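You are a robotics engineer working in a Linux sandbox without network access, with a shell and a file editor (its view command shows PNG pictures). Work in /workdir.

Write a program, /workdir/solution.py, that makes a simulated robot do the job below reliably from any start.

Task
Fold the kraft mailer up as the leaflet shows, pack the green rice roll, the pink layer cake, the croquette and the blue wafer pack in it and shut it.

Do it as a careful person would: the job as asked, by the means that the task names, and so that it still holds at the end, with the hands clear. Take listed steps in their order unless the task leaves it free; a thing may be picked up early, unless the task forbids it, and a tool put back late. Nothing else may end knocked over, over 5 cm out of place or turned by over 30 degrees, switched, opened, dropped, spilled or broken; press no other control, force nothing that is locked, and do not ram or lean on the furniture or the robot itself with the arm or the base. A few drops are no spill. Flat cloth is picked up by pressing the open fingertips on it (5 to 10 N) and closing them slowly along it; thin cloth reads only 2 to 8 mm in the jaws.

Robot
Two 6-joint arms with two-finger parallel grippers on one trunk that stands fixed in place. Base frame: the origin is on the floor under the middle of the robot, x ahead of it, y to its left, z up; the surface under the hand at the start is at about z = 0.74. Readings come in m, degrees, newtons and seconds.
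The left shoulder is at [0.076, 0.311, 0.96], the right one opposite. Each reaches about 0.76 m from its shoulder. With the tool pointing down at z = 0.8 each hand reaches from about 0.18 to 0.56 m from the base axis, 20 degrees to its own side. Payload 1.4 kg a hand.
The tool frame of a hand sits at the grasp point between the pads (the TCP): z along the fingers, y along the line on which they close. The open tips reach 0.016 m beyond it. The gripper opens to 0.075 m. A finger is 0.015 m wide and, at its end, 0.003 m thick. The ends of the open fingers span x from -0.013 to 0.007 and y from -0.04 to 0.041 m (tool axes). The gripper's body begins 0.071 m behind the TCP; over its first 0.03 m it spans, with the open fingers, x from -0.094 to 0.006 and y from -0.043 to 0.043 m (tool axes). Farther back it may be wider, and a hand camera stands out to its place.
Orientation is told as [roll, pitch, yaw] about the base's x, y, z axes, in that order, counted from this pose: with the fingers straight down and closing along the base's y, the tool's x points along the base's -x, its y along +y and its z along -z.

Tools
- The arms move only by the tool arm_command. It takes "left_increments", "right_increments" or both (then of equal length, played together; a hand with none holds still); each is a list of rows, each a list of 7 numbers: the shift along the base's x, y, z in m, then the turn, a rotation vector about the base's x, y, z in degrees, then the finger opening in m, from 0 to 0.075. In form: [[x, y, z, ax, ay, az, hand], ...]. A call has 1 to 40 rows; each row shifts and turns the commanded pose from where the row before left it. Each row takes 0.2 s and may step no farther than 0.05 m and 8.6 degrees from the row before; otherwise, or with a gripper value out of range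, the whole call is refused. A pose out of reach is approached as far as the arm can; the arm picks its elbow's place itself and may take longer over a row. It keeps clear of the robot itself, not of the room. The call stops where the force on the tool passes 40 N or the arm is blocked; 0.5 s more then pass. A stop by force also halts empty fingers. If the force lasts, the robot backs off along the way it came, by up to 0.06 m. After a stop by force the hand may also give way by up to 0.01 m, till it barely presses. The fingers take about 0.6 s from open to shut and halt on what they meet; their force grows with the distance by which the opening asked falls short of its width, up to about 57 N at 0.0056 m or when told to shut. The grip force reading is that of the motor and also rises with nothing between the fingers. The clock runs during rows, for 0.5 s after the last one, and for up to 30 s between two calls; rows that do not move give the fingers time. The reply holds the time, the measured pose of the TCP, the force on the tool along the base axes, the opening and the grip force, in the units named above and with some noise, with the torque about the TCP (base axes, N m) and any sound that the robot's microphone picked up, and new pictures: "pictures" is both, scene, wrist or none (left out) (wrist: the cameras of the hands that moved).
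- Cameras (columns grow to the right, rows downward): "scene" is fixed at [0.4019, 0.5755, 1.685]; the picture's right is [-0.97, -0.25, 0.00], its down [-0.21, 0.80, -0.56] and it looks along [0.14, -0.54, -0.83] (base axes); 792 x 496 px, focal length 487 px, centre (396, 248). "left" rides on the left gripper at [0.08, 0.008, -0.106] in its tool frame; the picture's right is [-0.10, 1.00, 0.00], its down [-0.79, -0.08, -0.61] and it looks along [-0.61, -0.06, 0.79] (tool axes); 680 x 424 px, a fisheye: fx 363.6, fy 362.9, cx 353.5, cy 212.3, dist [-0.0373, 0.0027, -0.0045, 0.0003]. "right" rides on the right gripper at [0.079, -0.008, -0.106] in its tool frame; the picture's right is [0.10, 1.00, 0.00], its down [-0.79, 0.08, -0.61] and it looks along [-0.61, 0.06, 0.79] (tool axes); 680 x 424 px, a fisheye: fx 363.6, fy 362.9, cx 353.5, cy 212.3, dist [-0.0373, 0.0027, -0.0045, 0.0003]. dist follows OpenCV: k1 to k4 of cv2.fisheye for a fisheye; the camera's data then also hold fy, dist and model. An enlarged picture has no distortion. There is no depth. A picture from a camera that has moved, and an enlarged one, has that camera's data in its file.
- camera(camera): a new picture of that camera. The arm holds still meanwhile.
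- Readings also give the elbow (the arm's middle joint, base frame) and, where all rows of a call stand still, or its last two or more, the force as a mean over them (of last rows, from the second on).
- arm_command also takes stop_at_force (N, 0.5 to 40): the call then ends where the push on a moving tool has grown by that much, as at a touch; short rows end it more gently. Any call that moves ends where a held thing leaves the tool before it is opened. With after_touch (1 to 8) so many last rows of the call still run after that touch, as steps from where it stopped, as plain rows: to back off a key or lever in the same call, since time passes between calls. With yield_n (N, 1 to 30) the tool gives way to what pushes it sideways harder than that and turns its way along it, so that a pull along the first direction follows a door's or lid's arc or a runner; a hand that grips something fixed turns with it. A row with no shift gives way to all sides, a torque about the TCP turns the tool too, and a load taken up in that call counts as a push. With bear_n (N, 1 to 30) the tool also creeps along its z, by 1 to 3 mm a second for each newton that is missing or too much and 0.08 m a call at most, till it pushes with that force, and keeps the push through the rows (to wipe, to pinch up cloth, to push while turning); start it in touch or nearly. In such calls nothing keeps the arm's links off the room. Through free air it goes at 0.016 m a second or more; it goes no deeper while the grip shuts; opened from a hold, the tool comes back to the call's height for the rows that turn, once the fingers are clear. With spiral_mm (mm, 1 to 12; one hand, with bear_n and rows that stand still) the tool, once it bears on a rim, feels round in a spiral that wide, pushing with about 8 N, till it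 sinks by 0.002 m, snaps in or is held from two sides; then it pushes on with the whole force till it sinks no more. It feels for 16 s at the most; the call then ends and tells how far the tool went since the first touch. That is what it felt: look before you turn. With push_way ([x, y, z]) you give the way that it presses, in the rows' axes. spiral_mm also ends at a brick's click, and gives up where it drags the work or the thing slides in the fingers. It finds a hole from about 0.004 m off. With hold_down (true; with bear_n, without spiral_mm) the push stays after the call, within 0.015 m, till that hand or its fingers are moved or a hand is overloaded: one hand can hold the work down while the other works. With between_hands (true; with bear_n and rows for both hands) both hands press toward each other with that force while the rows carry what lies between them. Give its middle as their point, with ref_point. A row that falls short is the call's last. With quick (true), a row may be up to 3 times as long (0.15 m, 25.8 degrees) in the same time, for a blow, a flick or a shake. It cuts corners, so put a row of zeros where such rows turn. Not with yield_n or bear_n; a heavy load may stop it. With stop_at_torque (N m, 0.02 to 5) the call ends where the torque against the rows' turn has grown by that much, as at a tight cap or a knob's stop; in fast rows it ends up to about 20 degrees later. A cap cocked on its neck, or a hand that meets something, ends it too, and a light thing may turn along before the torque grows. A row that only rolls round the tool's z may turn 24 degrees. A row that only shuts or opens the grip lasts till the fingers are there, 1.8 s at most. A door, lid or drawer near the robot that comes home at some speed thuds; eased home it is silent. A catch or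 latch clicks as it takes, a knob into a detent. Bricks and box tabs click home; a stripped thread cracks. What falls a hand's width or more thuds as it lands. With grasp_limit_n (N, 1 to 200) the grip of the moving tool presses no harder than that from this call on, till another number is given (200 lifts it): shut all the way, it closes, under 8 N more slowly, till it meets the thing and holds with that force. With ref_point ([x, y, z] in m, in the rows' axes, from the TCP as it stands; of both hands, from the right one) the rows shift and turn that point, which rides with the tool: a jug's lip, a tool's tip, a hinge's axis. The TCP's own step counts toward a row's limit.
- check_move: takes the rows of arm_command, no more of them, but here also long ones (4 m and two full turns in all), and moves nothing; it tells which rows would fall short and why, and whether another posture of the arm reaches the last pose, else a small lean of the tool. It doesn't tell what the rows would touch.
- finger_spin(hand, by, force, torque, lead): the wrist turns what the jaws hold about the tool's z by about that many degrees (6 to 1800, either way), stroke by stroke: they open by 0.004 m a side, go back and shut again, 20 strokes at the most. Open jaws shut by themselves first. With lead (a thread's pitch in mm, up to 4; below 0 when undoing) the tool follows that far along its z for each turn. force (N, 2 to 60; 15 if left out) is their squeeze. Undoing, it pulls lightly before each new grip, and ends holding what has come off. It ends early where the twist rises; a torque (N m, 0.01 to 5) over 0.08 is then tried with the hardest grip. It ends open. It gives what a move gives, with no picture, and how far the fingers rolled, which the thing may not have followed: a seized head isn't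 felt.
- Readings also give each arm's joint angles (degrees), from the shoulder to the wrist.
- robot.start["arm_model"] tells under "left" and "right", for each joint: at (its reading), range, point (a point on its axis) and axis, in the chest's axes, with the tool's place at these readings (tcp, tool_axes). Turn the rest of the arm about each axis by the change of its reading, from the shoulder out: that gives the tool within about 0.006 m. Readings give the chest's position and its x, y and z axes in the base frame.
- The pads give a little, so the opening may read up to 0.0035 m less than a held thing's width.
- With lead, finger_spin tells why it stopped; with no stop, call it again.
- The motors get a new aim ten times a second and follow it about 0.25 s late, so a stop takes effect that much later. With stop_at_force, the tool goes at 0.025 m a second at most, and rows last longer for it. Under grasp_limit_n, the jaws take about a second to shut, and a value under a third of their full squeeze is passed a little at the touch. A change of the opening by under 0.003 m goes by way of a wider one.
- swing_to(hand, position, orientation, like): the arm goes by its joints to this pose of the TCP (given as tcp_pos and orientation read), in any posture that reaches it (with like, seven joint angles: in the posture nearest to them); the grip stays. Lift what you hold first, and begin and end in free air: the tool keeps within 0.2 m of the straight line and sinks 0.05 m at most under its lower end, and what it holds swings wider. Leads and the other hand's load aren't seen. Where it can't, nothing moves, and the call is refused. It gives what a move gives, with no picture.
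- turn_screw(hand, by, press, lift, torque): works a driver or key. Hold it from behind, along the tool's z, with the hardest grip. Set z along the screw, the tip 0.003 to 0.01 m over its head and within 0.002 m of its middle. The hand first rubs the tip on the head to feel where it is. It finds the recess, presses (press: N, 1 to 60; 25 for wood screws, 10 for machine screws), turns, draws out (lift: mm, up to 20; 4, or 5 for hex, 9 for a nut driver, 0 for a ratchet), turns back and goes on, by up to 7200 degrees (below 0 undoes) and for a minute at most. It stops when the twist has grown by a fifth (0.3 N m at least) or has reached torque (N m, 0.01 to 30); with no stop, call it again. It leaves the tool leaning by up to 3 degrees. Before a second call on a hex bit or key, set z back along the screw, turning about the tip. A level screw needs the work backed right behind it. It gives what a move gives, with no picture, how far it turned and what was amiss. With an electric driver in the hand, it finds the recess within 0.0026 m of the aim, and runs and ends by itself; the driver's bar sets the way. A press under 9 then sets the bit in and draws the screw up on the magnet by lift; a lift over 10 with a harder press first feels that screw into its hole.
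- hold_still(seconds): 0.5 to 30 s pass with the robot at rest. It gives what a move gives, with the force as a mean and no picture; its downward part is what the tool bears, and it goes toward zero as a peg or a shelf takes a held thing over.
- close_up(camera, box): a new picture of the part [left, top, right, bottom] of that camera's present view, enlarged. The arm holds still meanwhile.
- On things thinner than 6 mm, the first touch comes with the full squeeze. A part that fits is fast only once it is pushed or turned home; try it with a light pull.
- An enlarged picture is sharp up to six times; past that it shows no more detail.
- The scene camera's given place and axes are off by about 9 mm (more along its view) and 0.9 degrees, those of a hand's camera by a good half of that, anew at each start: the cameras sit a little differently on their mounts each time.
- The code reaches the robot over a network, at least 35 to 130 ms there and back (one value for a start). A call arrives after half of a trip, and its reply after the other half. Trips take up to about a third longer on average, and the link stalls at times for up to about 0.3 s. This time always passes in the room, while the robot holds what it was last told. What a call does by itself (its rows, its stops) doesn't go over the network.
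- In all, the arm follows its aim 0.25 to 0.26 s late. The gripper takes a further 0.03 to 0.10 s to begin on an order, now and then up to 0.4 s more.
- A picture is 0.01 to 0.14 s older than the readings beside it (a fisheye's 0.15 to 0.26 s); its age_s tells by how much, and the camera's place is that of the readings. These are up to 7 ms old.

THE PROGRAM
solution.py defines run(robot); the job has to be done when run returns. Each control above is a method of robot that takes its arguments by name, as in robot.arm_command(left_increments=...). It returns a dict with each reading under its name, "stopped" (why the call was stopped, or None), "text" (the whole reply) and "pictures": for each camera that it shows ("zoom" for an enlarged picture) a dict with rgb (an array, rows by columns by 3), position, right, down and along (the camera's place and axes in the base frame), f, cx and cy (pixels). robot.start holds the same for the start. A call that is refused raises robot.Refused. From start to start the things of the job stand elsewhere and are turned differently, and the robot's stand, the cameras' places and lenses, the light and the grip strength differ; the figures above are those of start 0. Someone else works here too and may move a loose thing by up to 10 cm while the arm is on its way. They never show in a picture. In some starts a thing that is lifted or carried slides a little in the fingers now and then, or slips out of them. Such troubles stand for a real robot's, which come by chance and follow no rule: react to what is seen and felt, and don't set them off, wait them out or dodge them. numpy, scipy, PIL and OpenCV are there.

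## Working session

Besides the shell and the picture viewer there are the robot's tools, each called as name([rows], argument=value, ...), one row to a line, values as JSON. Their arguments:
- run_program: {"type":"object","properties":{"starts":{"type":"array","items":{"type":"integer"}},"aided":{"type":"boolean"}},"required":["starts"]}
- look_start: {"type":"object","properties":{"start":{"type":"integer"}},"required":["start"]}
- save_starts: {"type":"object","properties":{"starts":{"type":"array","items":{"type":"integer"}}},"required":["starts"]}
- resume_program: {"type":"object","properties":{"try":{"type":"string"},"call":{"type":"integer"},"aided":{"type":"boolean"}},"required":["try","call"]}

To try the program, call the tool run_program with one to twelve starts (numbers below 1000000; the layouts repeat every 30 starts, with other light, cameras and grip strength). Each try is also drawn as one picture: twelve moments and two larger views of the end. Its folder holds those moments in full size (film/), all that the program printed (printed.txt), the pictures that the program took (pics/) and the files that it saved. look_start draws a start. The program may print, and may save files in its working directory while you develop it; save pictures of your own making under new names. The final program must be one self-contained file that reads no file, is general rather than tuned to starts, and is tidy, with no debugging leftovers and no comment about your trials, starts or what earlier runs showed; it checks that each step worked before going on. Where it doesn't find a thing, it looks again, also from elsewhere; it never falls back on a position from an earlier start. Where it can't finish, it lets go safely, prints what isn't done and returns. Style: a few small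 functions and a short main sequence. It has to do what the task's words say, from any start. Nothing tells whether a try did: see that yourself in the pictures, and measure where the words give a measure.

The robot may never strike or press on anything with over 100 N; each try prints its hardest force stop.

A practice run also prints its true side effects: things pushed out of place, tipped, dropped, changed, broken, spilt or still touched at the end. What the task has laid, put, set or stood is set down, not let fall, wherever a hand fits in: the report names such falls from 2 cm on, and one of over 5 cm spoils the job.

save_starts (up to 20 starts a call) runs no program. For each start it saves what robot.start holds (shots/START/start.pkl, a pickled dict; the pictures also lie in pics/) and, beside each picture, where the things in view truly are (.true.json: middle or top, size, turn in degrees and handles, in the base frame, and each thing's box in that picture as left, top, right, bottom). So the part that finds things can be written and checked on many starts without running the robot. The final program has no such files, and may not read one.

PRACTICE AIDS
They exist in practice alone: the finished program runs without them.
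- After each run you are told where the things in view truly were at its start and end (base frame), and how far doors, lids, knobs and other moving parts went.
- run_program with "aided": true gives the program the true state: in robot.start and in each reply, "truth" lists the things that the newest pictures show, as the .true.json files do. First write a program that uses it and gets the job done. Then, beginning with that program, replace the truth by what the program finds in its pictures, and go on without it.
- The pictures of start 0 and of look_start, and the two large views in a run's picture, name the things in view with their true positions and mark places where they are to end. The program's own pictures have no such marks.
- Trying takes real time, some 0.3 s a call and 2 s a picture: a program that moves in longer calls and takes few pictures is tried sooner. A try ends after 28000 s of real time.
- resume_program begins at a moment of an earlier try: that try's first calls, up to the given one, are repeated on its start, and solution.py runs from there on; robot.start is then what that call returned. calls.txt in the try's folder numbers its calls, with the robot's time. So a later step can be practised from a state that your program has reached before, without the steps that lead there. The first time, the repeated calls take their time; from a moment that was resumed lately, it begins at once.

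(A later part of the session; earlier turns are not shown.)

```bash
cd /workdir; cat src/g_walls.py src/h_sides.py
```

```text
# ---------------------------------------------------------------- front and back wall

class Hinge:
    """Places and directions about a crease whose flap points `out` when flat and `up` when folded square."""

    def __init__(self, point, out, up=UP):
        self.point, self.out, self.up = point, out, up

    def way(self, degrees):
        return self.out * np.cos(np.radians(degrees)) + self.up * np.sin(np.radians(degrees))

    def at(self, degrees, lever, behind=0.0):
        """The place so many mm from the crease along a flap at this angle, and so many behind the flap."""
        return self.point + (lever * self.way(degrees) + behind * self.way(degrees - 90)) / 1000


def scoop(rig, name, hinge, length, angle):
    """Catch the edge of a flap that lies flat with one finger's pad, and raise the flap by an angle.

    A try that slips off still leaves the edge a little off the table, so that the next one gets under it.
    """
    hand, gap, force = rig.hands[name], 0.066, 5.0

    def pad(point, lean, push=np.zeros(3)):
        axes = tool_axes(leaning(hinge.out, lean), np.cross(UP, hinge.out) * SIDE[name])
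        return point - hinge.way(-lean) * gap / 2, axes, gap, push

    def beside(off, z, lean, forward=0.0, down=0.0):
        return pad(hinge.at(0, length + off, -z), lean, -forward * hinge.out - down * UP)

    def catch(lean):
        return [beside(off, z, lean, forward, down) for off, z, forward, down in (
            (9, 10, 0, 0), (9, 5, 0, 0), (9, 1, 0, 0), (9, -1, 0, 2), (6, -1, 2, 3), (2, -1, 4, 3), (-2, -1, force, 3),
            (-2, -1, force, 3), (0, -1, force, 2), (0, -1, force, 0))]

    rig.move({name: [beside(12, 80, 5), beside(12, 12, 5)]}, speed=0.045)
    rig.move({name: catch(4) + [beside(0, 1, 4, force), beside(0, 3, 4, force), beside(0, 3, 4), beside(12, 4, 4)]})
    for lean in (4, 4, 2, 2, 6, 6, 4, 4):
        rig.move({name: catch(lean)})
        before = hand.pose()[0] + hinge.way(-lean) * gap / 2
        rig.move({name: [beside(0, z, lean + more, force) for z, more in ((1, 0), (3, 0), (4, 5), (5, 12), (6, 18))]})
        flown = (before - hand.pose()[0] - hinge.way(-lean - 18) * gap / 2) @ hinge.out
        log('scoop', round(1000 * flown))  #D
        if flown < 0.009:
            break
        rig.move({name: [beside(0, 12, lean)]})
    first = np.degrees(10 / length)
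    rig.move({name: [pad(hinge.at(first, length), 38, -force * hinge.out)]
              + [pad(hinge.at(a, length - 15), 38, hinge.way(a + 90) * 150 / length - forward * hinge.out)
                 for a, forward in zip(np.linspace(2 * first, angle, 5), (force, 4, 2, 2, 2))]}, speed=0.02)
    rig.wait(3)
    rig.move({name: [pad(hinge.at(angle - 15, length - 15), 38), pad(hinge.at(angle - 20, length + 25), 38)]})


def sweep(rig, name, hinge, stations):
    """Push a wall round its crease with the shut fingers, through stations of angle, lever and lean."""
    path = []
    for a, b in zip(stations, stations[1:]):
        for angle, lever, lean in np.linspace(a, b, 2 + int(abs(b[0] - a[0]) / 10))[bool(path):]:
            axes = tool_axes(leaning(hinge.out, lean), np.cross(UP, hinge.out) * SIDE[name])
            push = hinge.way(angle + 90) * np.interp(angle, [20, 60, 135], [0, 130, 190]) / lever
            path.append((hinge.at(angle, lever, 3), axes, 0.0, push))
    rig.move({name: path}, speed=0.025)


class Hold:
    """One hand's pinch on a panel, by which it bends that panel's creases and holds or moves the whole box.

    The point and the directions of the wrist and of the hand camera are given in the flat blank.
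    """

    def __init__(self, rig, name, panel, point, wrist, camera, clear=70):
        self.rig, self.name, self.panel, self.clear = rig, name, panel, clear
        self.point, self.wrist, self.camera = np.r_[point, 0.0][:3], unit([*wrist, 0]), unit([*camera, 0])

    def pose(self, card, off=0.0):
        R = card.R[NAMES.index(self.panel)]
        return card.on(self.panel, *(self.point + off * self.wrist)), tool_axes(R @ self.wrist, R @ self.camera)

    def held(self):
        return self.rig.holds.get(self.name) == self.panel

    def take(self):
        """Pinch the panel, unless the hand has it already."""
        rig, name = self.rig, self.name
        if not self.held():
            rig.travel({name: (*self.pose(rig.belief.card(), self.clear), 0.04)})
            card = rig.look(name)
            tip, axes = self.pose(card)
            rig.move({name: [(*self.pose(card, self.clear), 0.04), (tip, axes, 0.04)]}, speed=0.02)
            log('take', name, self.panel, 1000 * (rig.hands[name].pose()[0] - tip) @ axes)  #D
            if (tip - rig.hands[name].pose()[0]) @ axes[:, 2] > 0.01:
                raise Failed(f'the {name} fingers landed on an edge')
            rig.move({name: [(None, None, 0.02), (None, None, 0.01), (None, None, 0.0)]}, rest=2)
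            if rig.hands[name].opening < 0.00055:
                raise Failed(f'the {name} hand missed the panel that it was to pinch')
            rig.holds[name] = self.panel
        return self

    def lead(self, end, lift=0.0, force=3.0):
        """Move the hand as its panel moves when the mailer goes over to another state."""
        belief, pose = self.rig.belief, self.rig.riding(self.name, self.panel)
        path = [(*pose(Card(state)), -force * UP) for state in np.linspace(belief.x[belief.CARD], end, 7)]
        if lift:
            tip = path[-1][0]
            path = ([(tip + UP * lift, axes, 0.0) for tip, axes, _, _ in path[:1] + path]
                    + [(tip + UP * z, None, None) for z in np.linspace(lift, 0, 5)[1:]]
                    + [(tip, None, None, -share * force * UP) for share in (0.5, 1.0)])
        self.rig.move({self.name: path[1:]}, speed=0.02, turning=6)

    def bend(self, angles, force=3.0):
        belief = self.rig.belief
        end = belief.x.copy()
        end[[belief.index(crease) for crease in angles]] = np.radians(list(angles.values()))
        self.lead(end[belief.CARD], force=force)
        for crease, angle in angles.items():
            belief.expect(crease, angle, 3)
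        belief.loosen(3, 1.5)

    def carry(self, x, y, yaw):
        belief = self.rig.belief
        end = belief.x[belief.CARD].copy()
        end[:3] = x, y, end[2] + np.radians(wrap(yaw - np.degrees(end[2])))
        self.lead(end, lift=0.012)
        belief.x[belief.CARD] = end
        belief.loosen(5, 3)

    def roll(self, degrees, force=3.0):
        """Tip the box by so much about its edge on this hand's side."""
        card = self.rig.belief.card()
        (tip, axes), edge = self.rig.hands[self.name].aim, card.at(-SIDE[self.name] * 92, 0, 0)
        R = spin(card.way(0, -SIDE[self.name]), degrees)
        self.rig.move({self.name: [(edge + R @ (tip - edge), R @ axes, 0.0, -force * UP)]}, turning=4)

    def release(self):
        if self.held():
            tip, axes = self.rig.hands[self.name].aim
            self.rig.holds[self.name] = None
            self.rig.move({self.name: [(None, None, width) for width in (0.004, 0.008, 0.014, 0.022, 0.03)]
                           + [(tip - (self.clear + 10) / 1000 * axes[:, 2], None, None)]})
            self.rig.belief.loosen(3, 1.5)


def front_hold(rig, name):
    u = -SIDE[name]
    return Hold(rig, name, 'front', (u * 59, -100), (u * 0.47, -1), (u, 0))


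def flatten_front(rig, name, force):
    """With the outer finger of the hand that pinches it, press the front wall down and let it rise again.

    Returns whether the wall went nearly flat.
    """
    card, hand, gap = rig.belief.card(), rig.hands[name], 0.04
    hinge = Hinge(card.at(-SIDE[name] * 64, -58, 0.8), card.way(0, -1))
    axes = tool_axes(slanted(card, name, 27, 25), card.way(-SIDE[name], 0))
    across = axes[:, 1] * np.sign(axes[:, 1] @ card.way(0, 1)) * gap / 2

    def pad(angle, push=0.0, down=0.0, lever=48):
        return hinge.at(angle, lever, 2) + across, axes, gap, push * hinge.way(angle + 90) - down * UP

    rig.holds[name] = None
    rig.move({name: [pad(88), pad(100, 2, 1), pad(115, 3, 2), pad(130, 4, 2), pad(145, 7, 2), pad(155, force - 2),
                     pad(163, force)]}, speed=0.015)
    rig.wait(8)
    peek(rig, name)  #D
    _, ahead, higher = card.local(hand.pose()[0]) - card.local(hand.aim[0])
    rig.move({name: [pad(145, 4), pad(130), pad(115), pad(100), pad(92), (pad(92)[0] - 0.07 * axes[:, 2], None, None)]})
    rig.belief.loosen(3, 1.5)
    if ahead < -12:
        raise Failed('the finger slid off the front wall')
    rig.belief.expect('front', 98, 6)
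    for side in 'LR':
        rig.belief.expect('front ear ' + side, -40, 8)
    return higher < 5


def crease_front(rig):
    """While one hand holds the base down, the other lifts the front wall off the table."""
    card, name, holder, side = rig.belief.card(), rig.front_hand, rig.lid_hand, SIDE[rig.lid_hand]
    rig.press_on(holder, card.at(30 * side, 15, 1.6), tool_axes(leaning(card.way(0, 1), 45), card.way(-side, 0)), 20)
    card = rig.look(name)
    for _ in range(4):
        if card.angle['front'] < 25:
            scoop(rig, name, Hinge(card.at(30 * side, -58, 0.8), card.way(0, -1)), 61, 74)
            rig.belief.expect('front', 25, 12)
            card = rig.look(name, unsure=['front'])
    if card.angle['front'] < 25:
        raise Failed('the front wall could not be lifted off the table')
    rig.move({name: [(card.at(30 * side, -130, 90), None, None)]})
    rig.lift_off(holder)
    rig.belief.expect('front', card.angle['front'] - 6, 5)


def get_under_lid(rig):
    """One hand presses the front wall down, which tips the blank up, and the other slides its fingers under the lid."""
    card, name, tipper, side = rig.belief.card(), rig.lid_hand, rig.front_hand, SIDE[rig.lid_hand]
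    axes = tool_axes(leaning(card.way(0, -1), 15), card.way(-side, 0))
    rig.travel({name: (card.at(0, 330, 90), tool_axes(leaning(card.way(0, 1), 55), card.way(-side, 0)), 0.0),
                tipper: (card.at(0, -80, 90), axes, 0.0)})
    card = rig.look(*HANDS, mm=4)
    front, back = (Hinge(card.at(0, v * 58, 0.8), card.way(0, v)) for v in (-1, 1))
    under, flat = max(4, card.angle['back'] - 12), card.angle['back'] < 16
    arc = [(front.at(angle, 42, -1), None, None) for angle in np.linspace(card.angle['front'] + 20, 0, 8)]
    sweep(rig, name, back, [(under + 12, 275, 55), (under, 265, 55)])
    if flat:
        rig.move({tipper: arc + [(None, None, None, -2 * UP)]}, speed=0.02)
    peek(rig, tipper)  #D
    sweep(rig, name, back, [(under, 265, 55), (under, 205, 55)])
    if flat:
        rig.move({tipper: arc[::-1] + [(card.at(0, -70, 90), None, None)]}, speed=0.02)
    return under


def raise_back(rig):
    """While one hand holds the base down, the other bends the back wall over until it will stay upright."""
    name, holder, side = rig.lid_hand, rig.front_hand, SIDE[rig.lid_hand]
    under, card = get_under_lid(rig), rig.belief.card()
    rig.press_on(holder, card.at(0, -28, 1.6), tool_axes(leaning(card.way(0, -1), 45), card.way(-side, 0)), 20)
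    rig.belief.expect('back', under + 4, 4)
    card = rig.look(*HANDS, mm=5)
    hinge = Hinge(card.at(0, 58, 0.8), card.way(0, 1))
    sweep(rig, name, hinge, [(under, 205, 55), (max(under, 55), 210, 55), (70, 170, 55), (75, 45, 50), (120, 45, 30),
                             (153, 45, 22)])
    rig.wait(15)
    peek(rig, name)  #D
    sweep(rig, name, hinge, [(153, 45, 22), (70, 45, 35), (55, 80, 45)])
    for crease, angle in (('back', 82), ('lid', 0), ('back ear L', -6), ('back ear R', -6)):
        rig.belief.expect(crease, angle, 6)
    rig.move({name: [(card.at(0, 200, 120), None, None)]}, speed=0.045)
    rig.travel({name: (card.at(-60 * side, 290, 240), tool_axes(UP, side * LEFT), 0.075)})
    rig.lift_off(holder, 0.05)
    if rig.look(*HANDS, unsure=['back']).angle['back'] < 68:
        raise Failed('the back wall did not stay up')


def turn_round(rig):
    """Carry the mailer round by its front wall, so that this wall faces the robot."""
    name, side = rig.front_hand, SIDE[rig.lid_hand]
    x, y, bearing = rig.station(0.25, 0.42)
    yaw = bearing - 90 + 15 * side
    hold = Hold(rig, name, 'front', (40 * side, -100), (0, -1), (-side, 0)).take()
    hold.bend({'front': 88})
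    rig.wait(4)
    hold.bend({'front': 78})
    hold.carry(x + 0.015, y, yaw)
    rig.look(rig.lid_hand)
    hold.bend({'front': 56})
    hold.release()
    rig.belief.expect('front', 50, 8)
    rig.park(name)
    if abs(wrap(rig.look(*HANDS, mm=6, unsure=['front', 'back']).yaw - yaw)) > 25:
        raise Failed('the mailer could not be turned round')


def raise_front(rig):
    """Square the mailer and bend its front wall so far that it stands upright by itself."""
    name, holder, side = rig.lid_hand, rig.front_hand, SIDE[rig.lid_hand]
    x, y, bearing = rig.station(0.25, 0.42)
    hold = front_hold(rig, name).take()
    hold.bend({'front': 90})
    hold.carry(x, y, bearing - 90)
    card = rig.look(holder, unsure=['front', 'back'])
    if not card.near(x, y, bearing - 90):
        raise Failed('the mailer could not be set square')
    rig.press_on(holder, card.at(34 * side, 26, 1.6), tool_axes(slanted(card, holder, 30, 18), card.way(side, 0)), 25)
    for force in (15, 19, 23):
        hold.take()
        if flatten_front(rig, name, force):
            break
    rig.lift_off(holder)
    rig.park(*HANDS)
    if rig.look(*HANDS, unsure=['front']).angle['front'] < 85:
        raise Failed('the front wall did not stay up')


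# ---------------------------------------------------------------- ears and side walls

LETTER = {'left': 'L', 'right': 'R'}


def slanted(card, name, outward, forward):
    """The direction that leans from the vertical to the hand's own side and to the box's front by these angles."""
    return unit(UP + np.tan(np.radians(outward)) * card.way(-SIDE[name], 0) + np.tan(np.radians(forward)) * card.way(0, -1))


def fold_ear(rig, name, wall, most=172):
    """Sweep the ear on this hand's side of the front or back wall round, nearly flat against that wall."""
    card, back = rig.belief.card(), wall == 'back'
    own, ear = card.way(-SIDE[name], 0), f'{wall} ear {LETTER[name]}'
    hinge = Hinge(card.on(wall, -SIDE[name] * 89.4, 84 if back else -84), own, card.R[NAMES.index(wall)][:, 2])
    axes = tool_axes(slanted(card, name, *((42, 22) if back else (25, -8))), own + 0.45 * back * card.way(0, 1))
    first = min(card.angle[ear], 60) - 6
    rig.move({name: [(hinge.at(first, 110, 12) + UP * 0.06, axes, 0.0), (hinge.at(first, 85, 12), None, None),
                     (hinge.at(first, 37, 10), None, None)]}, speed=0.04)
    rig.move({name: [(hinge.at(a, 35, 5) - UP * np.interp(a, [70, 130], [0, 0.012 * back]), None, None, 2.5 * hinge.way(a + 90))
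                     for a in np.linspace(first, most, 11)[1:]]}, speed=0.02)
    rig.wait(5 if back else 1.5)
    peek(rig, name)  #D
    rig.move({name: [(hinge.at(a, 35, 5), None, None) for a in range(most - 20, 45, -20)]
              + [(hinge.at(30, 90) + UP * 0.05, None, None)]})
    rig.belief.expect(ear, 90, 8)
    rig.belief.doubt('back', 5)


def side_path(card, name):
    """The open hand's way to a side flap, and its way round it: it raises the flap and rolls the inner wall down."""
    own, front, u = card.way(-SIDE[name], 0), card.way(0, -1), -SIDE[name]
    foot, top = Hinge(card.at(u * 91.7, -15, 0.8), own), Hinge(card.at(u * 88.5, -15, 62.8), UP, -own)

    def pose(hinge, angle, lever, outward, forward, gap, force):
        axes = spin(np.cross(UP, own), outward) @ tool_axes(leaning(front, forward), front)
        across = axes[:, 1] * np.sign(axes[:, 1] @ own)
        return hinge.at(angle, lever, 2) + across * gap / 2000, axes, gap / 1000, force * hinge.way(angle + 90)

    roll = [pose(top, 90, 52, 25, 25, 62, 2), pose(top, 120, 52, 18, 25, 55, 2), pose(top, 150, 52, 8, 25, 34, 1),
            pose(top, 175, 50, 0, 25, 14, 0)]
    if card.angle['outer ' + LETTER[name]] > 30:
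        return [pose(foot, 80, 90, 45, 25, 75, 0), pose(top, 55, 55, 42, 25, 72, 0)] + roll
    return [pose(foot, 8, 145, 35, 0, 0, 0), pose(foot, 7, 105, 40, 0, 0, 0), pose(foot, 30, 110, 45, 5, 0, 1),
            pose(foot, 50, 113, 45, 10, 0, 1), pose(foot, 70, 114, 35, 20, 25, 1), pose(foot, 90, 114, 25, 25, 50, 1),
            pose(top, 30, 52, 25, 25, 55, 2), pose(top, 60, 52, 25, 25, 60, 2)] + roll


def click_home(rig, name, holder, clicks):
    """Squeeze a rolled wall and push its inner layer down, harder each time, until so many tabs have clicked."""
    hand, tip = rig.hands[name], rig.hands[name].aim[0]
    for squeeze, push in ((28, 13), (40, 16), (40, 20), (55, 24)):
        rig.move({name: [(tip, None, 0.0)]}, grasp_limit_n=squeeze, rest=2)
        if hand.opening < 0.0035:
            return False
        if push > 16:
            holder.release()
        if hand.opening < 0.009:
            rig.move({name: [(tip, None, 0.0)]}, grasp_limit_n=0.75 * push, rest=1)
            rig.move({name: [(tip - UP * 0.003, None, 0.0, -push * UP)]}, rest=2)
        peek(rig, name, hand.opening, rig.clicks)  #D
        if rig.clicks >= clicks:
            rig.move({name: [(tip, None, 0.0)]}, grasp_limit_n=200, rest=2)
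            return True
    return False


def roll_side(rig, name, holder):
    """Raise the side wall on this hand's side, roll its inner wall down and press its tabs home."""
    belief, L = rig.belief, LETTER[name]
    path, creases = side_path(belief.card(), name), [f'{part} {L}' for part in ('outer', 'top', 'inner')]
    rig.move({name: [(path[0][0] + UP * 0.08, *path[0][1:3]), path[0]]}, speed=0.04)
    if path[0][0][2] < TABLE + 0.04:
        holder.roll(9)
        rig.move({name: [path[1]]})
        holder.roll(-9, 8)
    rig.move({name: path[1:]}, speed=0.015)
    belief.loosen(4, 1.5)
    peek(rig, name, 'rolled')  #D
    if click_home(rig, name, holder, 2 if name == rig.front_hand else 4):
        for crease in creases:
            belief.expect(crease, 90, 0.5)
        rig.holds[name] = creases[0]
        return
    rig.move({name: [pose[:3] for pose in path[:-5:-1]] + [(path[-4][0] + UP * 0.07, None, 0.075)]}, grasp_limit_n=200)
    rig.park(name)
    for crease, angle in zip(creases, (30, 25, 35)):
        belief.expect(crease, angle, 12)
    if rig.look(name, 'scene', mm=5, unsure=creases).angle[creases[0]] < 30:
        belief.expect('back ear ' + L, 10, 12)
    raise Failed(f'the tabs of the {name} wall did not click home')


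def side_hold(rig, name):
    u = -SIDE[name]
    return Hold(rig, name, 'outer ' + LETTER[name], (u * 124, -12, 2.5), (u, -0.55), (0, -1))


def ear_hold(rig, name):
    u = -SIDE[name]
    return Hold(rig, name, 'back ear ' + LETTER[name], (u * 120, 92), (u * 0.9, 1), (u, -0.9))


def open_ears(card, name):
    return [wall for wall in ('back', 'front') if card.angle[f'{wall} ear {LETTER[name]}'] < 72]


def fold_ears(rig, name):
    """Fold in both ears on one hand's side while the other hand holds the front wall."""
    card = rig.look(name, unsure=['back'])
    for _ in range(5):
        if open_ears(card, name):
            wall = open_ears(card, name)[0]
            fold_ear(rig, name, wall)
            card = rig.look(name, unsure=[f'{wall} ear {LETTER[name]}', 'back'])
    if open_ears(card, name):
        raise Failed(f'the {name} ears did not stay folded')


def first_ears(rig):
    name = rig.front_hand
    if open_ears(rig.belief.card(), name):
        hold = front_hold(rig, rig.lid_hand).take()
        hold.bend({'front': 90})
        fold_ears(rig, name)
        hold.release()
        rig.belief.expect('front', 92, 4)
        rig.park(*HANDS)
    if open_ears(rig.look(*HANDS, unsure=['back', 'back ear ' + LETTER[name], 'front ear ' + LETTER[name]]), name):
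        raise Failed(f'the {name} ears did not stay folded')


def second_ears(rig):
    front_hold(rig, rig.front_hand).take().bend({'front': 90})
    fold_ears(rig, rig.lid_hand)


def first_side(rig):
    """While one hand holds the back wall upright by its ear, the other rolls its side wall."""
    name = rig.front_hand
    if any(open_ears(rig.belief.card(), hand) for hand in HANDS):
        first_ears(rig)
        second_ears(rig)
    hold = ear_hold(rig, rig.lid_hand).take()
    hold.bend({'back': 91, hold.panel: 90}, force=8)
    front_hold(rig, name).release()
    rig.belief.expect('front', 92, 4)
    rig.park(name)
    if rig.look(name, unsure=['back']).angle['back'] < 82:
        raise Failed('the back wall could not be held upright')
    roll_side(rig, name, hold)
    hold.release()
    rig.belief.expect('back', 89, 2)
    rig.park(hold.name)


def second_side(rig):
    """While one hand holds the finished side wall, the other rolls its own."""
    name, hold = rig.lid_hand, side_hold(rig, rig.front_hand).take()
    rig.look(name)
    roll_side(rig, name, hold)
    side_hold(rig, name).release()
    rig.park(name)


def centre_box(rig):
    """Set the box where both hands reach into it."""
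    place = 0.442, rig.station(0.13, 0.0)[1], -90
    hold = side_hold(rig, rig.front_hand).take()
    hold.carry(*place)
    hold.release()
    rig.park(*HANDS)
    if not rig.look(*HANDS, 'scene', mm=5).near(*place):
        raise Failed('the box could not be set in place')
```

```bash
cd /workdir; cat src/i_pack.py src/j_lid.py src/k_main.py
```

```text
# ---------------------------------------------------------------- packing

class Snack:
    """A snack's hand, hue and least colour strength, size, the shape of its coloured part, and its place in the box."""

    def __init__(self, name, hand, hue, strength, size, corner, foot, slot):
        self.name, self.hand, self.hue, self.strength, self.slot = name, hand, hue, strength, slot
        self.size = np.array(size) / 1000
        ball = unit(np.array([p for p in np.ndindex(3, 3, 3) if p != (1, 1, 1)]) - 1) * corner / 1000
        core = np.array(list(np.ndindex(2, 2, 2))) * 2 - 1
        self.shape = (core[:, None] * (self.size / 2 - corner / 1000) + ball).reshape(-1, 3)
        self.shape[:, 2] = np.maximum(self.shape[:, 2], foot / 1000 - self.size[2] / 2)

    def patches(self, picture):
        """The convex outlines of the patches of this snack's colour."""
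        log = np.log(cv2.GaussianBlur(picture['rgb'].astype(np.float32), (0, 0), 0.8) + 8)
        colour = ((log[..., 0] - log[..., 1]) + 1j * (log[..., 2] - log[..., 1])) * np.exp(-1j * np.radians(self.hue))
        least = max(self.strength, np.percentile(colour.real, 90) + 0.1)
        mask = (colour.real > least) & (np.abs(colour.imag) < 0.4 * colour.real) & (log.max(2) > 3.6)
        mask = (cv2.blur(mask.astype(np.float32), (3, 3)) > 0.4).astype(np.uint8)
        near = int(0.016 * picture['f'] / max(picture['position'][2] - TABLE, 0.1))
        count, groups = cv2.connectedComponents(cv2.dilate(mask, np.ones((near, near))))
        patches = [np.argwhere((groups == k) & (mask > 0))[:, ::-1] for k in range(1, count)]
        return [cv2.convexHull(np.ascontiguousarray(p, np.int32))[:, 0] + 0.5 for p in patches if len(p) > 25]

    def find(self, belief, picture, z=TABLE + 0.0135):
        """The snack's middle, the yaw of its length, and how well its patch fits (0 to 1); None if it is not seen."""
        cam, best = belief.camera(picture)[0], None

        def footprint(pixels):
            m = cv2.moments(cv2.convexHull((1000 * on_plane(cam, pixels, z)[:, :2]).astype(np.float32)))
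            spread = np.sqrt(np.abs(np.linalg.eigvalsh([[m['mu20'], m['mu11']], [m['mu11'], m['mu02']]])) / max(m['m00'], 1))
            return (np.array([m['m10'], m['m01'], 0.0]) / max(m['m00'], 1) / 1000 + UP * z,
                    np.degrees(np.arctan2(2 * m['mu11'], m['mu20'] - m['mu02'])) / 2, spread + 1e-3)

        for patch in self.patches(picture):
            seen = middle, yaw, _ = footprint(patch)
            if not (0.12 < middle[0] < 0.85 and abs(middle[1]) < 0.7):
                continue
            for _ in range(6):
                drawn = footprint(project(cam, middle + self.shape @ spin(UP, yaw).T))
                middle, yaw = middle + seen[0] - drawn[0], yaw + np.clip(wrap(2 * (seen[1] - drawn[1])) / 2, -15, 15)
            fit = np.prod(np.minimum(seen[2] / drawn[2], drawn[2] / seen[2]))
            if fit > 0.35 and (best is None or fit > best[2]):
                best = middle, yaw, fit
        return best


SNACKS = [Snack('green rice roll', 'left', -114, 0.35, (66, 28, 21), 8, 0, (-44, 34)),
          Snack('pink layer cake', 'left', 16, 0.38, (54, 32, 20), 1, 12, (-46, -19)),
          Snack('croquette', 'right', -64, 0.62, (66, 27, 21), 10, 0, (22, -19)),
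          Snack('blue wafer pack', 'right', 124, 0.26, (61, 32, 18), 3, 0, (26, 34))]


def spot(rig, snack, *cameras):
    """The best sight of a snack in new pictures of these cameras, or None."""
    sights = [snack.find(rig.belief, rig.picture(camera)) for camera in cameras]
    return max([sight for sight in sights if sight], key=lambda sight: sight[2], default=None)


def search(rig, snack):
    """Look for a snack from several places until it is seen."""
    side = SIDE[snack.hand]
    for x, y, camera in ((0.38, 0.38, -AHEAD), (0.36, 0.25, side * LEFT), (0.34, 0.45, side * LEFT - AHEAD),
                         (0.34, 0.3, -side * LEFT - AHEAD), (0.45, 0.3, -AHEAD)):
        rig.travel({snack.hand: (np.array([x, side * y, 0.98]), tool_axes(UP, camera), 0.0)})
        sight = spot(rig, snack, snack.hand)
        if not sight or sight[2] < 0.6:
            sight = max([s for s in (sight, spot(rig, snack, 'scene')) if s], key=lambda s: s[2], default=None)
        if sight:
            return sight
    raise Failed(f'the {snack.name} was not found')


def grip_axes(hand, sight):
    """The most upright way of the hand to span a snack that lies so; None if it is out of reach."""
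    tip, yaw = sight[0] - UP * 0.0065, sight[1]
    home = unit((hand.chain.points[1] - tip) * [1, 1, 0])
    for lean, tilt, twist in ((0, 0, 0), (0, 6, 0), (12, 6, 0), (24, 8, 0), (24, 10, 12), (30, 10, 20), (34, 10, 27)):
        for way in sorted((spin(UP, yaw + half) @ AHEAD for half in (0, 180)), key=lambda way: -way @ home):
            way = spin(UP, np.clip(np.degrees(np.arcsin(np.cross(way, home)[2])), -twist, twist)) @ way
            across = np.cross(UP, way)
            axes = spin(way, -tilt * np.sign(across @ home)) @ tool_axes(leaning(way, lean), way)
            if all(hand.reaches(tip + UP * z, axes) for z in (0.0, 0.06)):
                return axes
    return None


def lower(rig, name, tip, slack):
    """Go gently down to a point. Returns whether the fingertips got to within so much of its height."""
    rig.move({name: [(tip, None, None)]}, speed=0.007)
    return rig.hands[name].pose()[0][2] < tip[2] + slack


def holds(rig, snack):
    hand = rig.hands[snack.hand]
    return 0.014 < hand.opening < snack.size[1] + 0.008 and hand.squeeze > 4


def pick(rig, snack, sight, spare):
    """Close in on a snack, looking on the way, and take it with fingers this much wider. Returns whether it is held."""
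    name, height = snack.hand, 0.06
    for _ in range(6):
        tip = sight[0] * [1, 1, 0] + UP * (TABLE + 0.007)
        axes = grip_axes(rig.hands[name], sight)
        if axes is None:
            return False
        across = unit(axes[:, 1] * [1, 1, 0])
        askew = abs(across @ spin(UP, sight[1]) @ AHEAD)
        rig.travel({name: (tip + UP * height, axes, snack.size[1] + spare + 0.02 * askew)})
        before, sight = sight, spot(rig, snack, name)
        log('pick', snack.name, height, sight and (sight[0] * 1000, round(sight[1]), round(sight[2], 2)), rig.robot.seen.get(snack.name, {}).get('centre'), rig.robot.seen.get(snack.name, {}).get('yaw'), 'lean', round(np.degrees(np.arccos(-axes[2, 2]))))  #D
        if not sight:
            return False
        shift = sight[0] - before[0]
        if abs(shift @ across) > 0.009 or np.linalg.norm(shift) > 0.02 or abs(wrap(2 * (sight[1] - before[1]))) > 16:
            rig.move({name: [(tip + UP * 0.06, None, None)]})
            height = 0.06
        elif height > 0.03:
            height = 0.026
        else:
            tip += (shift + across * (shift @ across)) / 2
            if lower(rig, name, tip, 0.009):
                rig.move({name: [(None, None, 0.0)]}, grasp_limit_n=14, rest=2)
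            rig.move({name: [(tip + UP * 0.04, None, None)]}, speed=0.012)
            return holds(rig, snack)
    return False


def set_down(rig, snack, tip):
    """Lower a held snack until it lies, open the fingers a little and draw them out along their length."""
    name, hand = snack.hand, rig.hands[snack.hand]
    lower(rig, name, tip, 1.0)
    rig.move({name: [(None, None, hand.opening + more) for more in (0.0, 0.004, 0.008)]}, grasp_limit_n=200, rest=1)
    rig.move({name: [(tip - 0.04 * hand.aim[1][:, 2], None, None)]}, speed=0.02)


def place(rig, snack):
    """Carry a snack into the box, where there is most room, then over to its place, and set it down there."""
    name, hand, belief, (u, v) = snack.hand, rig.hands[snack.hand], rig.belief, snack.slot
    lean, forward = min(np.degrees(np.arcsin(-hand.aim[1][2, 0])), 22), 21 if v > 0 else 5

    def pose(u, v, z):
        card = belief.card()
        return card.at(u, v, z), tool_axes(slanted(card, name, lean, forward), card.way(-SIDE[name], 0)), None

    rig.travel({name: pose(-SIDE[name] * 180, -20, 48)})
    rig.move({name: [pose(-SIDE[name] * 160, -20, 95)]})
    for _ in range(4):
        if not holds(rig, snack):
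            return
        rig.move({name: [pose(u, -18, 95)]})
        picture = rig.picture(name)
        belief.loosen(8, 4)
        belief.update([picture])
        tip = hand.pose()[0]
        sight = snack.find(belief, picture, tip[2] + 0.0065)
        off = np.clip(1000 * (sight[0] - tip) @ belief.card().axes[:, 0] - 4 * SIDE[name], -20, 20) if sight else 0.0
        log('held', snack.name, round(hand.opening, 4), sight and (belief.card().local(sight[0]) - belief.card().local(tip), round(sight[1]), round(sight[2], 2)))  #D
        way_in = np.sign(u) * 44 - off, min(v, 16)
        rig.move({name: [pose(*way_in, 80)]})
        if all(lower(rig, name, pose(*way_in, z)[0], 0.008) for z in (46, 19)):
            rig.move({name: [pose(u - off, v, 19)]}, speed=0.008)
            set_down(rig, snack, pose(u - off, v, 3 + abs(forward) / 4)[0])
            rig.move({name: [pose(u, -18, 100)]})
            return
    rig.move({name: [pose(u, -18, 95), pose(-SIDE[name] * 190, -20, 95), pose(-SIDE[name] * 190, -20, 25)]})
    set_down(rig, snack, pose(-SIDE[name] * 190, -20, 6)[0])


def coax(rig, snack, sight):
    """Draw a snack that lies beyond the hand's grasp nearer: the first time with its tray, after that by its top."""
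    name, hand = snack.hand, rig.hands[snack.hand]
    home = (hand.chain.points[1] - sight[0]) * [1, 1, 0]
    across = spin(UP, sight[1]) @ LEFT
    across *= np.sign(across @ home)
    if name in rig.trays_drawn:
        offset, force, way = UP * snack.size[2] / 2, 4, unit(across + 0.3 * home) * np.clip(np.linalg.norm(home) - 0.58, 0.03, 0.06)
    else:
        offset, force, way = across * 0.038 - UP * 0.01, 7, unit(home) * 0.036
    rig.trays_drawn.add(name)
    above = sight[0] + offset * [1, 1, 0] + UP * 0.04
    axes = hand.within_reach(above, tool_axes(UP, SIDE[name] * np.cross(home, UP) + 0.3 * home), 0.49)
    rig.travel({name: (above, axes, 0.0)})
    point = (spot(rig, snack, name) or sight)[0] + offset
    rig.move({name: [(point + UP * 0.025, None, None)]})
    lower(rig, name, point - UP * 0.004, 1.0)
    rig.move({name: [(point, None, None, -force * UP), (point + way, None, None, force * (0.5 * unit(way) - UP))]}, speed=0.01)
    rig.lift_off(name, 0.06)


def in_box(rig, sight):
    return bool(sight) and (np.abs(rig.belief.card().local(sight[0])[:2]) < [88, 58]).all()


def pack_one(rig, snack, tries):
    """Make one try at packing a snack. Returns whether it is then seen to lie in the box."""
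    sight = search(rig, snack)
    for _ in range(4 * (tries > 0)):
        if not in_box(rig, sight) and grip_axes(rig.hands[snack.hand], sight) is None:
            coax(rig, snack, sight)
            sight = search(rig, snack)
    if not in_box(rig, sight) and pick(rig, snack, sight, (0.03, 0.03, 0.013)[tries % 3]):
        place(rig, snack)
        picture = rig.picture(snack.hand)
        rig.belief.loosen(5, 3)
        rig.belief.update([picture])
        sight = snack.find(rig.belief, picture, TABLE + 0.012)
        log('packed', snack.name, sight and (rig.belief.card().local(sight[0]), round(sight[1]), round(sight[2], 2)))  #D
    rig.move({snack.hand: [(np.maximum(rig.hands[snack.hand].aim[0], [0, -1, 0.86]), None, None)]})
    rig.park(snack.hand)
    return in_box(rig, sight)


def pack(rig):
    """Pack the snacks in turn; one that is far off or will not come waits until the others are in."""
    for tries in range(6):
        for snack in SNACKS:
            if snack.name not in rig.packed and pack_one(rig, snack, tries):
                rig.packed.add(snack.name)
    for snack in SNACKS:
        if snack.name not in rig.packed:
            raise Failed(f'the {snack.name} could not be packed')


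# ---------------------------------------------------------------- the lid

def follow(rig, angles, poses, speed=0.02):
    """Take creases to new angles, with each hand posed by a function of the card."""
    belief = rig.belief
    end = belief.x.copy()
    end[[belief.index(crease) for crease in angles]] = np.radians(list(angles.values()))
    count = 2 + int(np.abs(end - belief.x).max() / np.radians(10))
    cards = [Card(state) for state in np.linspace(belief.x[belief.CARD], end[belief.CARD], count)[1:]]
    rig.move({name: [pose(card) for card in cards] for name, pose in poses.items()}, speed=speed, turning=6)
    for crease, angle in angles.items():
        belief.expect(crease, angle, 4)
    belief.loosen(3, 1.5)


def lid_hold(rig):
    return Hold(rig, 'right', 'lid', (53, 196, 0.8), (1.43, 1), (-1, 1.43))


def wing_hinge(card):
    lid = card.R[NAMES.index('lid')]
    return Hinge(card.on('lid', 83.3, 196), lid[:, 0], lid[:, 2])


def wing_path(card, hold):
    """The open hand's way round the right wing: one finger folds it flat, the other backs the lid."""
    hinge, axes = wing_hinge(card), hold.pose(card)[1]
    stations = ((-15, 75, 20), (-20, 34, 20), (0, 32, 20), (30, 32, 32), (60, 32, 43), (90, 32, 45), (110, 32, 38),
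                (130, 32, 27), (150, 31, 16), (170, 30, 6))
    return [(hinge.at(angle, lever, 2) - hinge.up * gap / 2000, axes, gap / 1000,
             np.interp(angle, [0, 90, 150], [0, 3, 0]) * hinge.way(angle + 90)) for angle, lever, gap in stations]


def fingertip(panel, point, axes, force):
    """A pose function for shut fingertips that push on the outer face of a panel."""
    k = NAMES.index(panel)
    return lambda card: (card.on(panel, *point), axes, 0.0, force * card.R[k][:, 2])


def right_wing(rig):
    """While the left hand steadies the lid, the right one folds its wing flat and pinches wing and lid together."""
    rig.look(*HANDS, mm=4)
    steady = Hold(rig, 'left', 'lid', (-60, 208), (-1.43, 1), (-1, -1.43), 85)
    steady.take()
    card, hold = rig.look('right'), lid_hold(rig)
    path = wing_path(card, hold)
    rig.travel({'right': (path[0][0] + card.axes @ [0.02, -0.04, 0.03], *path[0][1:3])})
    rig.move({'right': path[:1]})
    rig.move({'right': path[1:]}, speed=0.015)
    rig.move({'right': [(*hold.pose(card), 0.0)]}, rest=3)
    rig.belief.expect('wing R', 172, 1)
    steady.release()


def left_wing(rig):
    """The left hand pushes its wing in, and the right one lowers the lid until that wing is inside the wall."""
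    card = rig.look('left')
    axes = tool_axes(slanted(card, 'left', 55, 0), card.way(-1, 0))
    wing = fingertip('wing L', (-121, 192, -5), axes, 2)
    rig.move({'left': [(card.on('wing L', u, v, -12), axes, 0.0) for u, v in ((-175, 200), (-121, 192))]}, speed=0.04)
    follow(rig, {'wing L': 102}, {'left': wing})
    peek(rig, 'left')  #D
    follow(rig, {'lid': 45}, {'left': wing, 'right': rig.riding('right', 'lid')})
    card = rig.belief.card()
    rig.move({'left': [(card.on('wing L', -121, 192, -20), None, None),
                       (card.on('wing L', -121, 192, -60) + UP * 0.05, None, None)]})
    rig.belief.expect('wing L', 88, 4)


def tuck_in(rig):
    """The left fingertips bend the tuck and keep it bent while the right hand lowers it behind the front wall."""
    belief, k = rig.belief, NAMES.index('tuck')
    card = belief.card()
    axes = tool_axes(slanted(card, 'left', 25, 28), card.way(-1, 0))
    rig.travel({'left': (card.at(-130, -30, 210), axes, 0.0)})
    card = rig.look(*HANDS)
    keep, first, force = rig.riding('right', 'lid'), card.angle['lid'], np.array([0.0, 0.0, 3.0])
    rig.move({'left': [(card.on('tuck', -5, 280, off), axes, 0.0) for off in (-35, -10)]})
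    for lid, tuck in [(first, a) for a in range(10, 111, 10)] + [(46, 114), (52, 113), (58, 111), (64, 108), (72, 103)]:
        belief.expect('lid', lid, 3)
        belief.expect('tuck', tuck, 4)
        card = belief.card()
        goal = card.on('tuck', -5, 233.8 + np.interp(tuck if lid < 46 else 118, [80, 118], [47, 36]), -3)
        for _ in range(3):
            push = card.R[k] @ force
            rig.move({'left': [(goal, axes, 0.0, push)], 'right': [(*keep(card), -push * [1, 1, 0.7])]})
            short = (goal - rig.hands['left'].pose()[0]) @ card.R[k] * [0, 1, 1]
            force = np.clip(force + 200 * short, [0, -4, 0], [0, 4, 12])
            if np.linalg.norm(short) < 0.004:
                break
        if lid >= 46: peek(rig, 'left', force)  #D
    rig.move({'left': [(card.on('tuck', -5, 264, -25), None, None), (card.at(-20, -85, 135), None, None)],
              'right': [(None, None, None)]})
    belief.expect('tuck', 100, 5)


def shut_lid(rig):
    """The left hand takes the lid over, the right one draws out from under it, and the left one presses it shut."""
    card = rig.belief.card()
    axes = tool_axes(slanted(card, 'left', 20, 0), card.way(-1, 0))
    rig.move({'left': [(card.on('lid', -15, 195, -40), axes, 0.0)]})
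    card = rig.look('left')
    finger = fingertip('lid', (-15, 195, -2), axes, 3)
    rig.move({'left': [(card.on('lid', -15, 195, -8), axes, 0.0), finger(card)]}, speed=0.01)
    (tip, grip), (across, along, inward) = rig.hands['right'].aim, card.R[NAMES.index('lid')].T
    pivot = tip + 0.03 * across
    rig.move({'right': [(pivot + spin(along, a) @ (tip - pivot) - up * inward, spin(along, a) @ grip, gap) for a, gap, up in
                        ((0, 0.004, 0), (7, 0.009, 0), (14, 0.018, 0.002), (22, 0.032, 0.005))]}, turning=4)
    peek(rig, 'left')  #D
    tip, grip = rig.hands['right'].aim
    rig.move({'right': [(tip - 0.1 * grip[:, 2], None, None)]}, speed=0.015)
    rig.belief.expect('wing R', 100, 5)
    rig.park('right')
    rig.look('right', mm=8)
    press_lid(rig)


def press_lid(rig):
    """The left fingertips push the lid down onto the walls and hold it there a while."""
    card = rig.belief.card()
    finger = fingertip('lid', (-15, 195, -2), tool_axes(slanted(card, 'left', 20, 0), card.way(-1, 0)), 3)
    follow(rig, {'lid': 90, 'tuck': 88}, {'left': finger})
    rig.move({'left': [(None, None, None, -8 * UP)]})
    rig.wait(6)
    peek(rig, 'left')  #D
    rig.lift_off('left')
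    rig.park('left')
    rig.belief.expect('lid', 87, 6)
    if rig.look(*HANDS, 'scene').angle['lid'] < 86:
        raise Failed('the lid did not stay shut')


# ---------------------------------------------------------------- the job

STEPS = (lay_out, crease_front, raise_back, turn_round, raise_front, first_ears, second_ears, first_side, second_side,
         centre_box, pack, right_wing, left_wing, tuck_in, shut_lid)


def let_go(rig):
    """Open both hands, draw them back and up, and see how the mailer stands."""
    troubles = Failed, rig.robot.Refused
    for name, hand in rig.hands.items():
        tip, axes = hand.pose()
        back = np.clip(0.93 - tip[2], 0, 0.08)
        with suppress(*troubles):
            rig.move({name: [(tip, axes, max(hand.opening, 0.012) + 0.012)]}, grasp_limit_n=200, rest=2)
            rig.move({name: [(tip + back * (0.4 * UP - axes[:, 2]), None, None)]}, speed=0.015)
    rig.holds.clear()
    for name in HANDS:
        with suppress(*troubles):
            rig.park(name)
    boxed = min(rig.belief.card().angle['outer ' + side] for side in 'LR') > 45
    loose = [crease for crease in CREASES if crease.startswith(('lid', 'tuck', 'wing') if boxed else ('front', 'back'))]
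    for crease in loose:
        rig.belief.doubt(crease, 4)
    rig.look(*HANDS, 'scene', mm=8, unsure=loose)


def attempt(rig, step):
    """Do a step, letting go and starting it afresh if it goes wrong. Returns what was wrong in the end, or None."""
    for _ in range(3):
        try:
            return step(rig)
        except (Failed, rig.robot.Refused) as error:
            trouble = error
            log('RETRY', step.__name__, error)  #D
            let_go(rig)
    return trouble


def run(robot):
    rig = Rig(robot)
    for k, step in enumerate(STEPS):
        trouble = attempt(rig, step)
        if trouble:
            print(f'Stopped: {trouble}. Not done:', ', '.join(s.__name__.replace('_', ' ') for s in STEPS[k:]))
            return
    print('The mailer is folded, packed and shut.')
```

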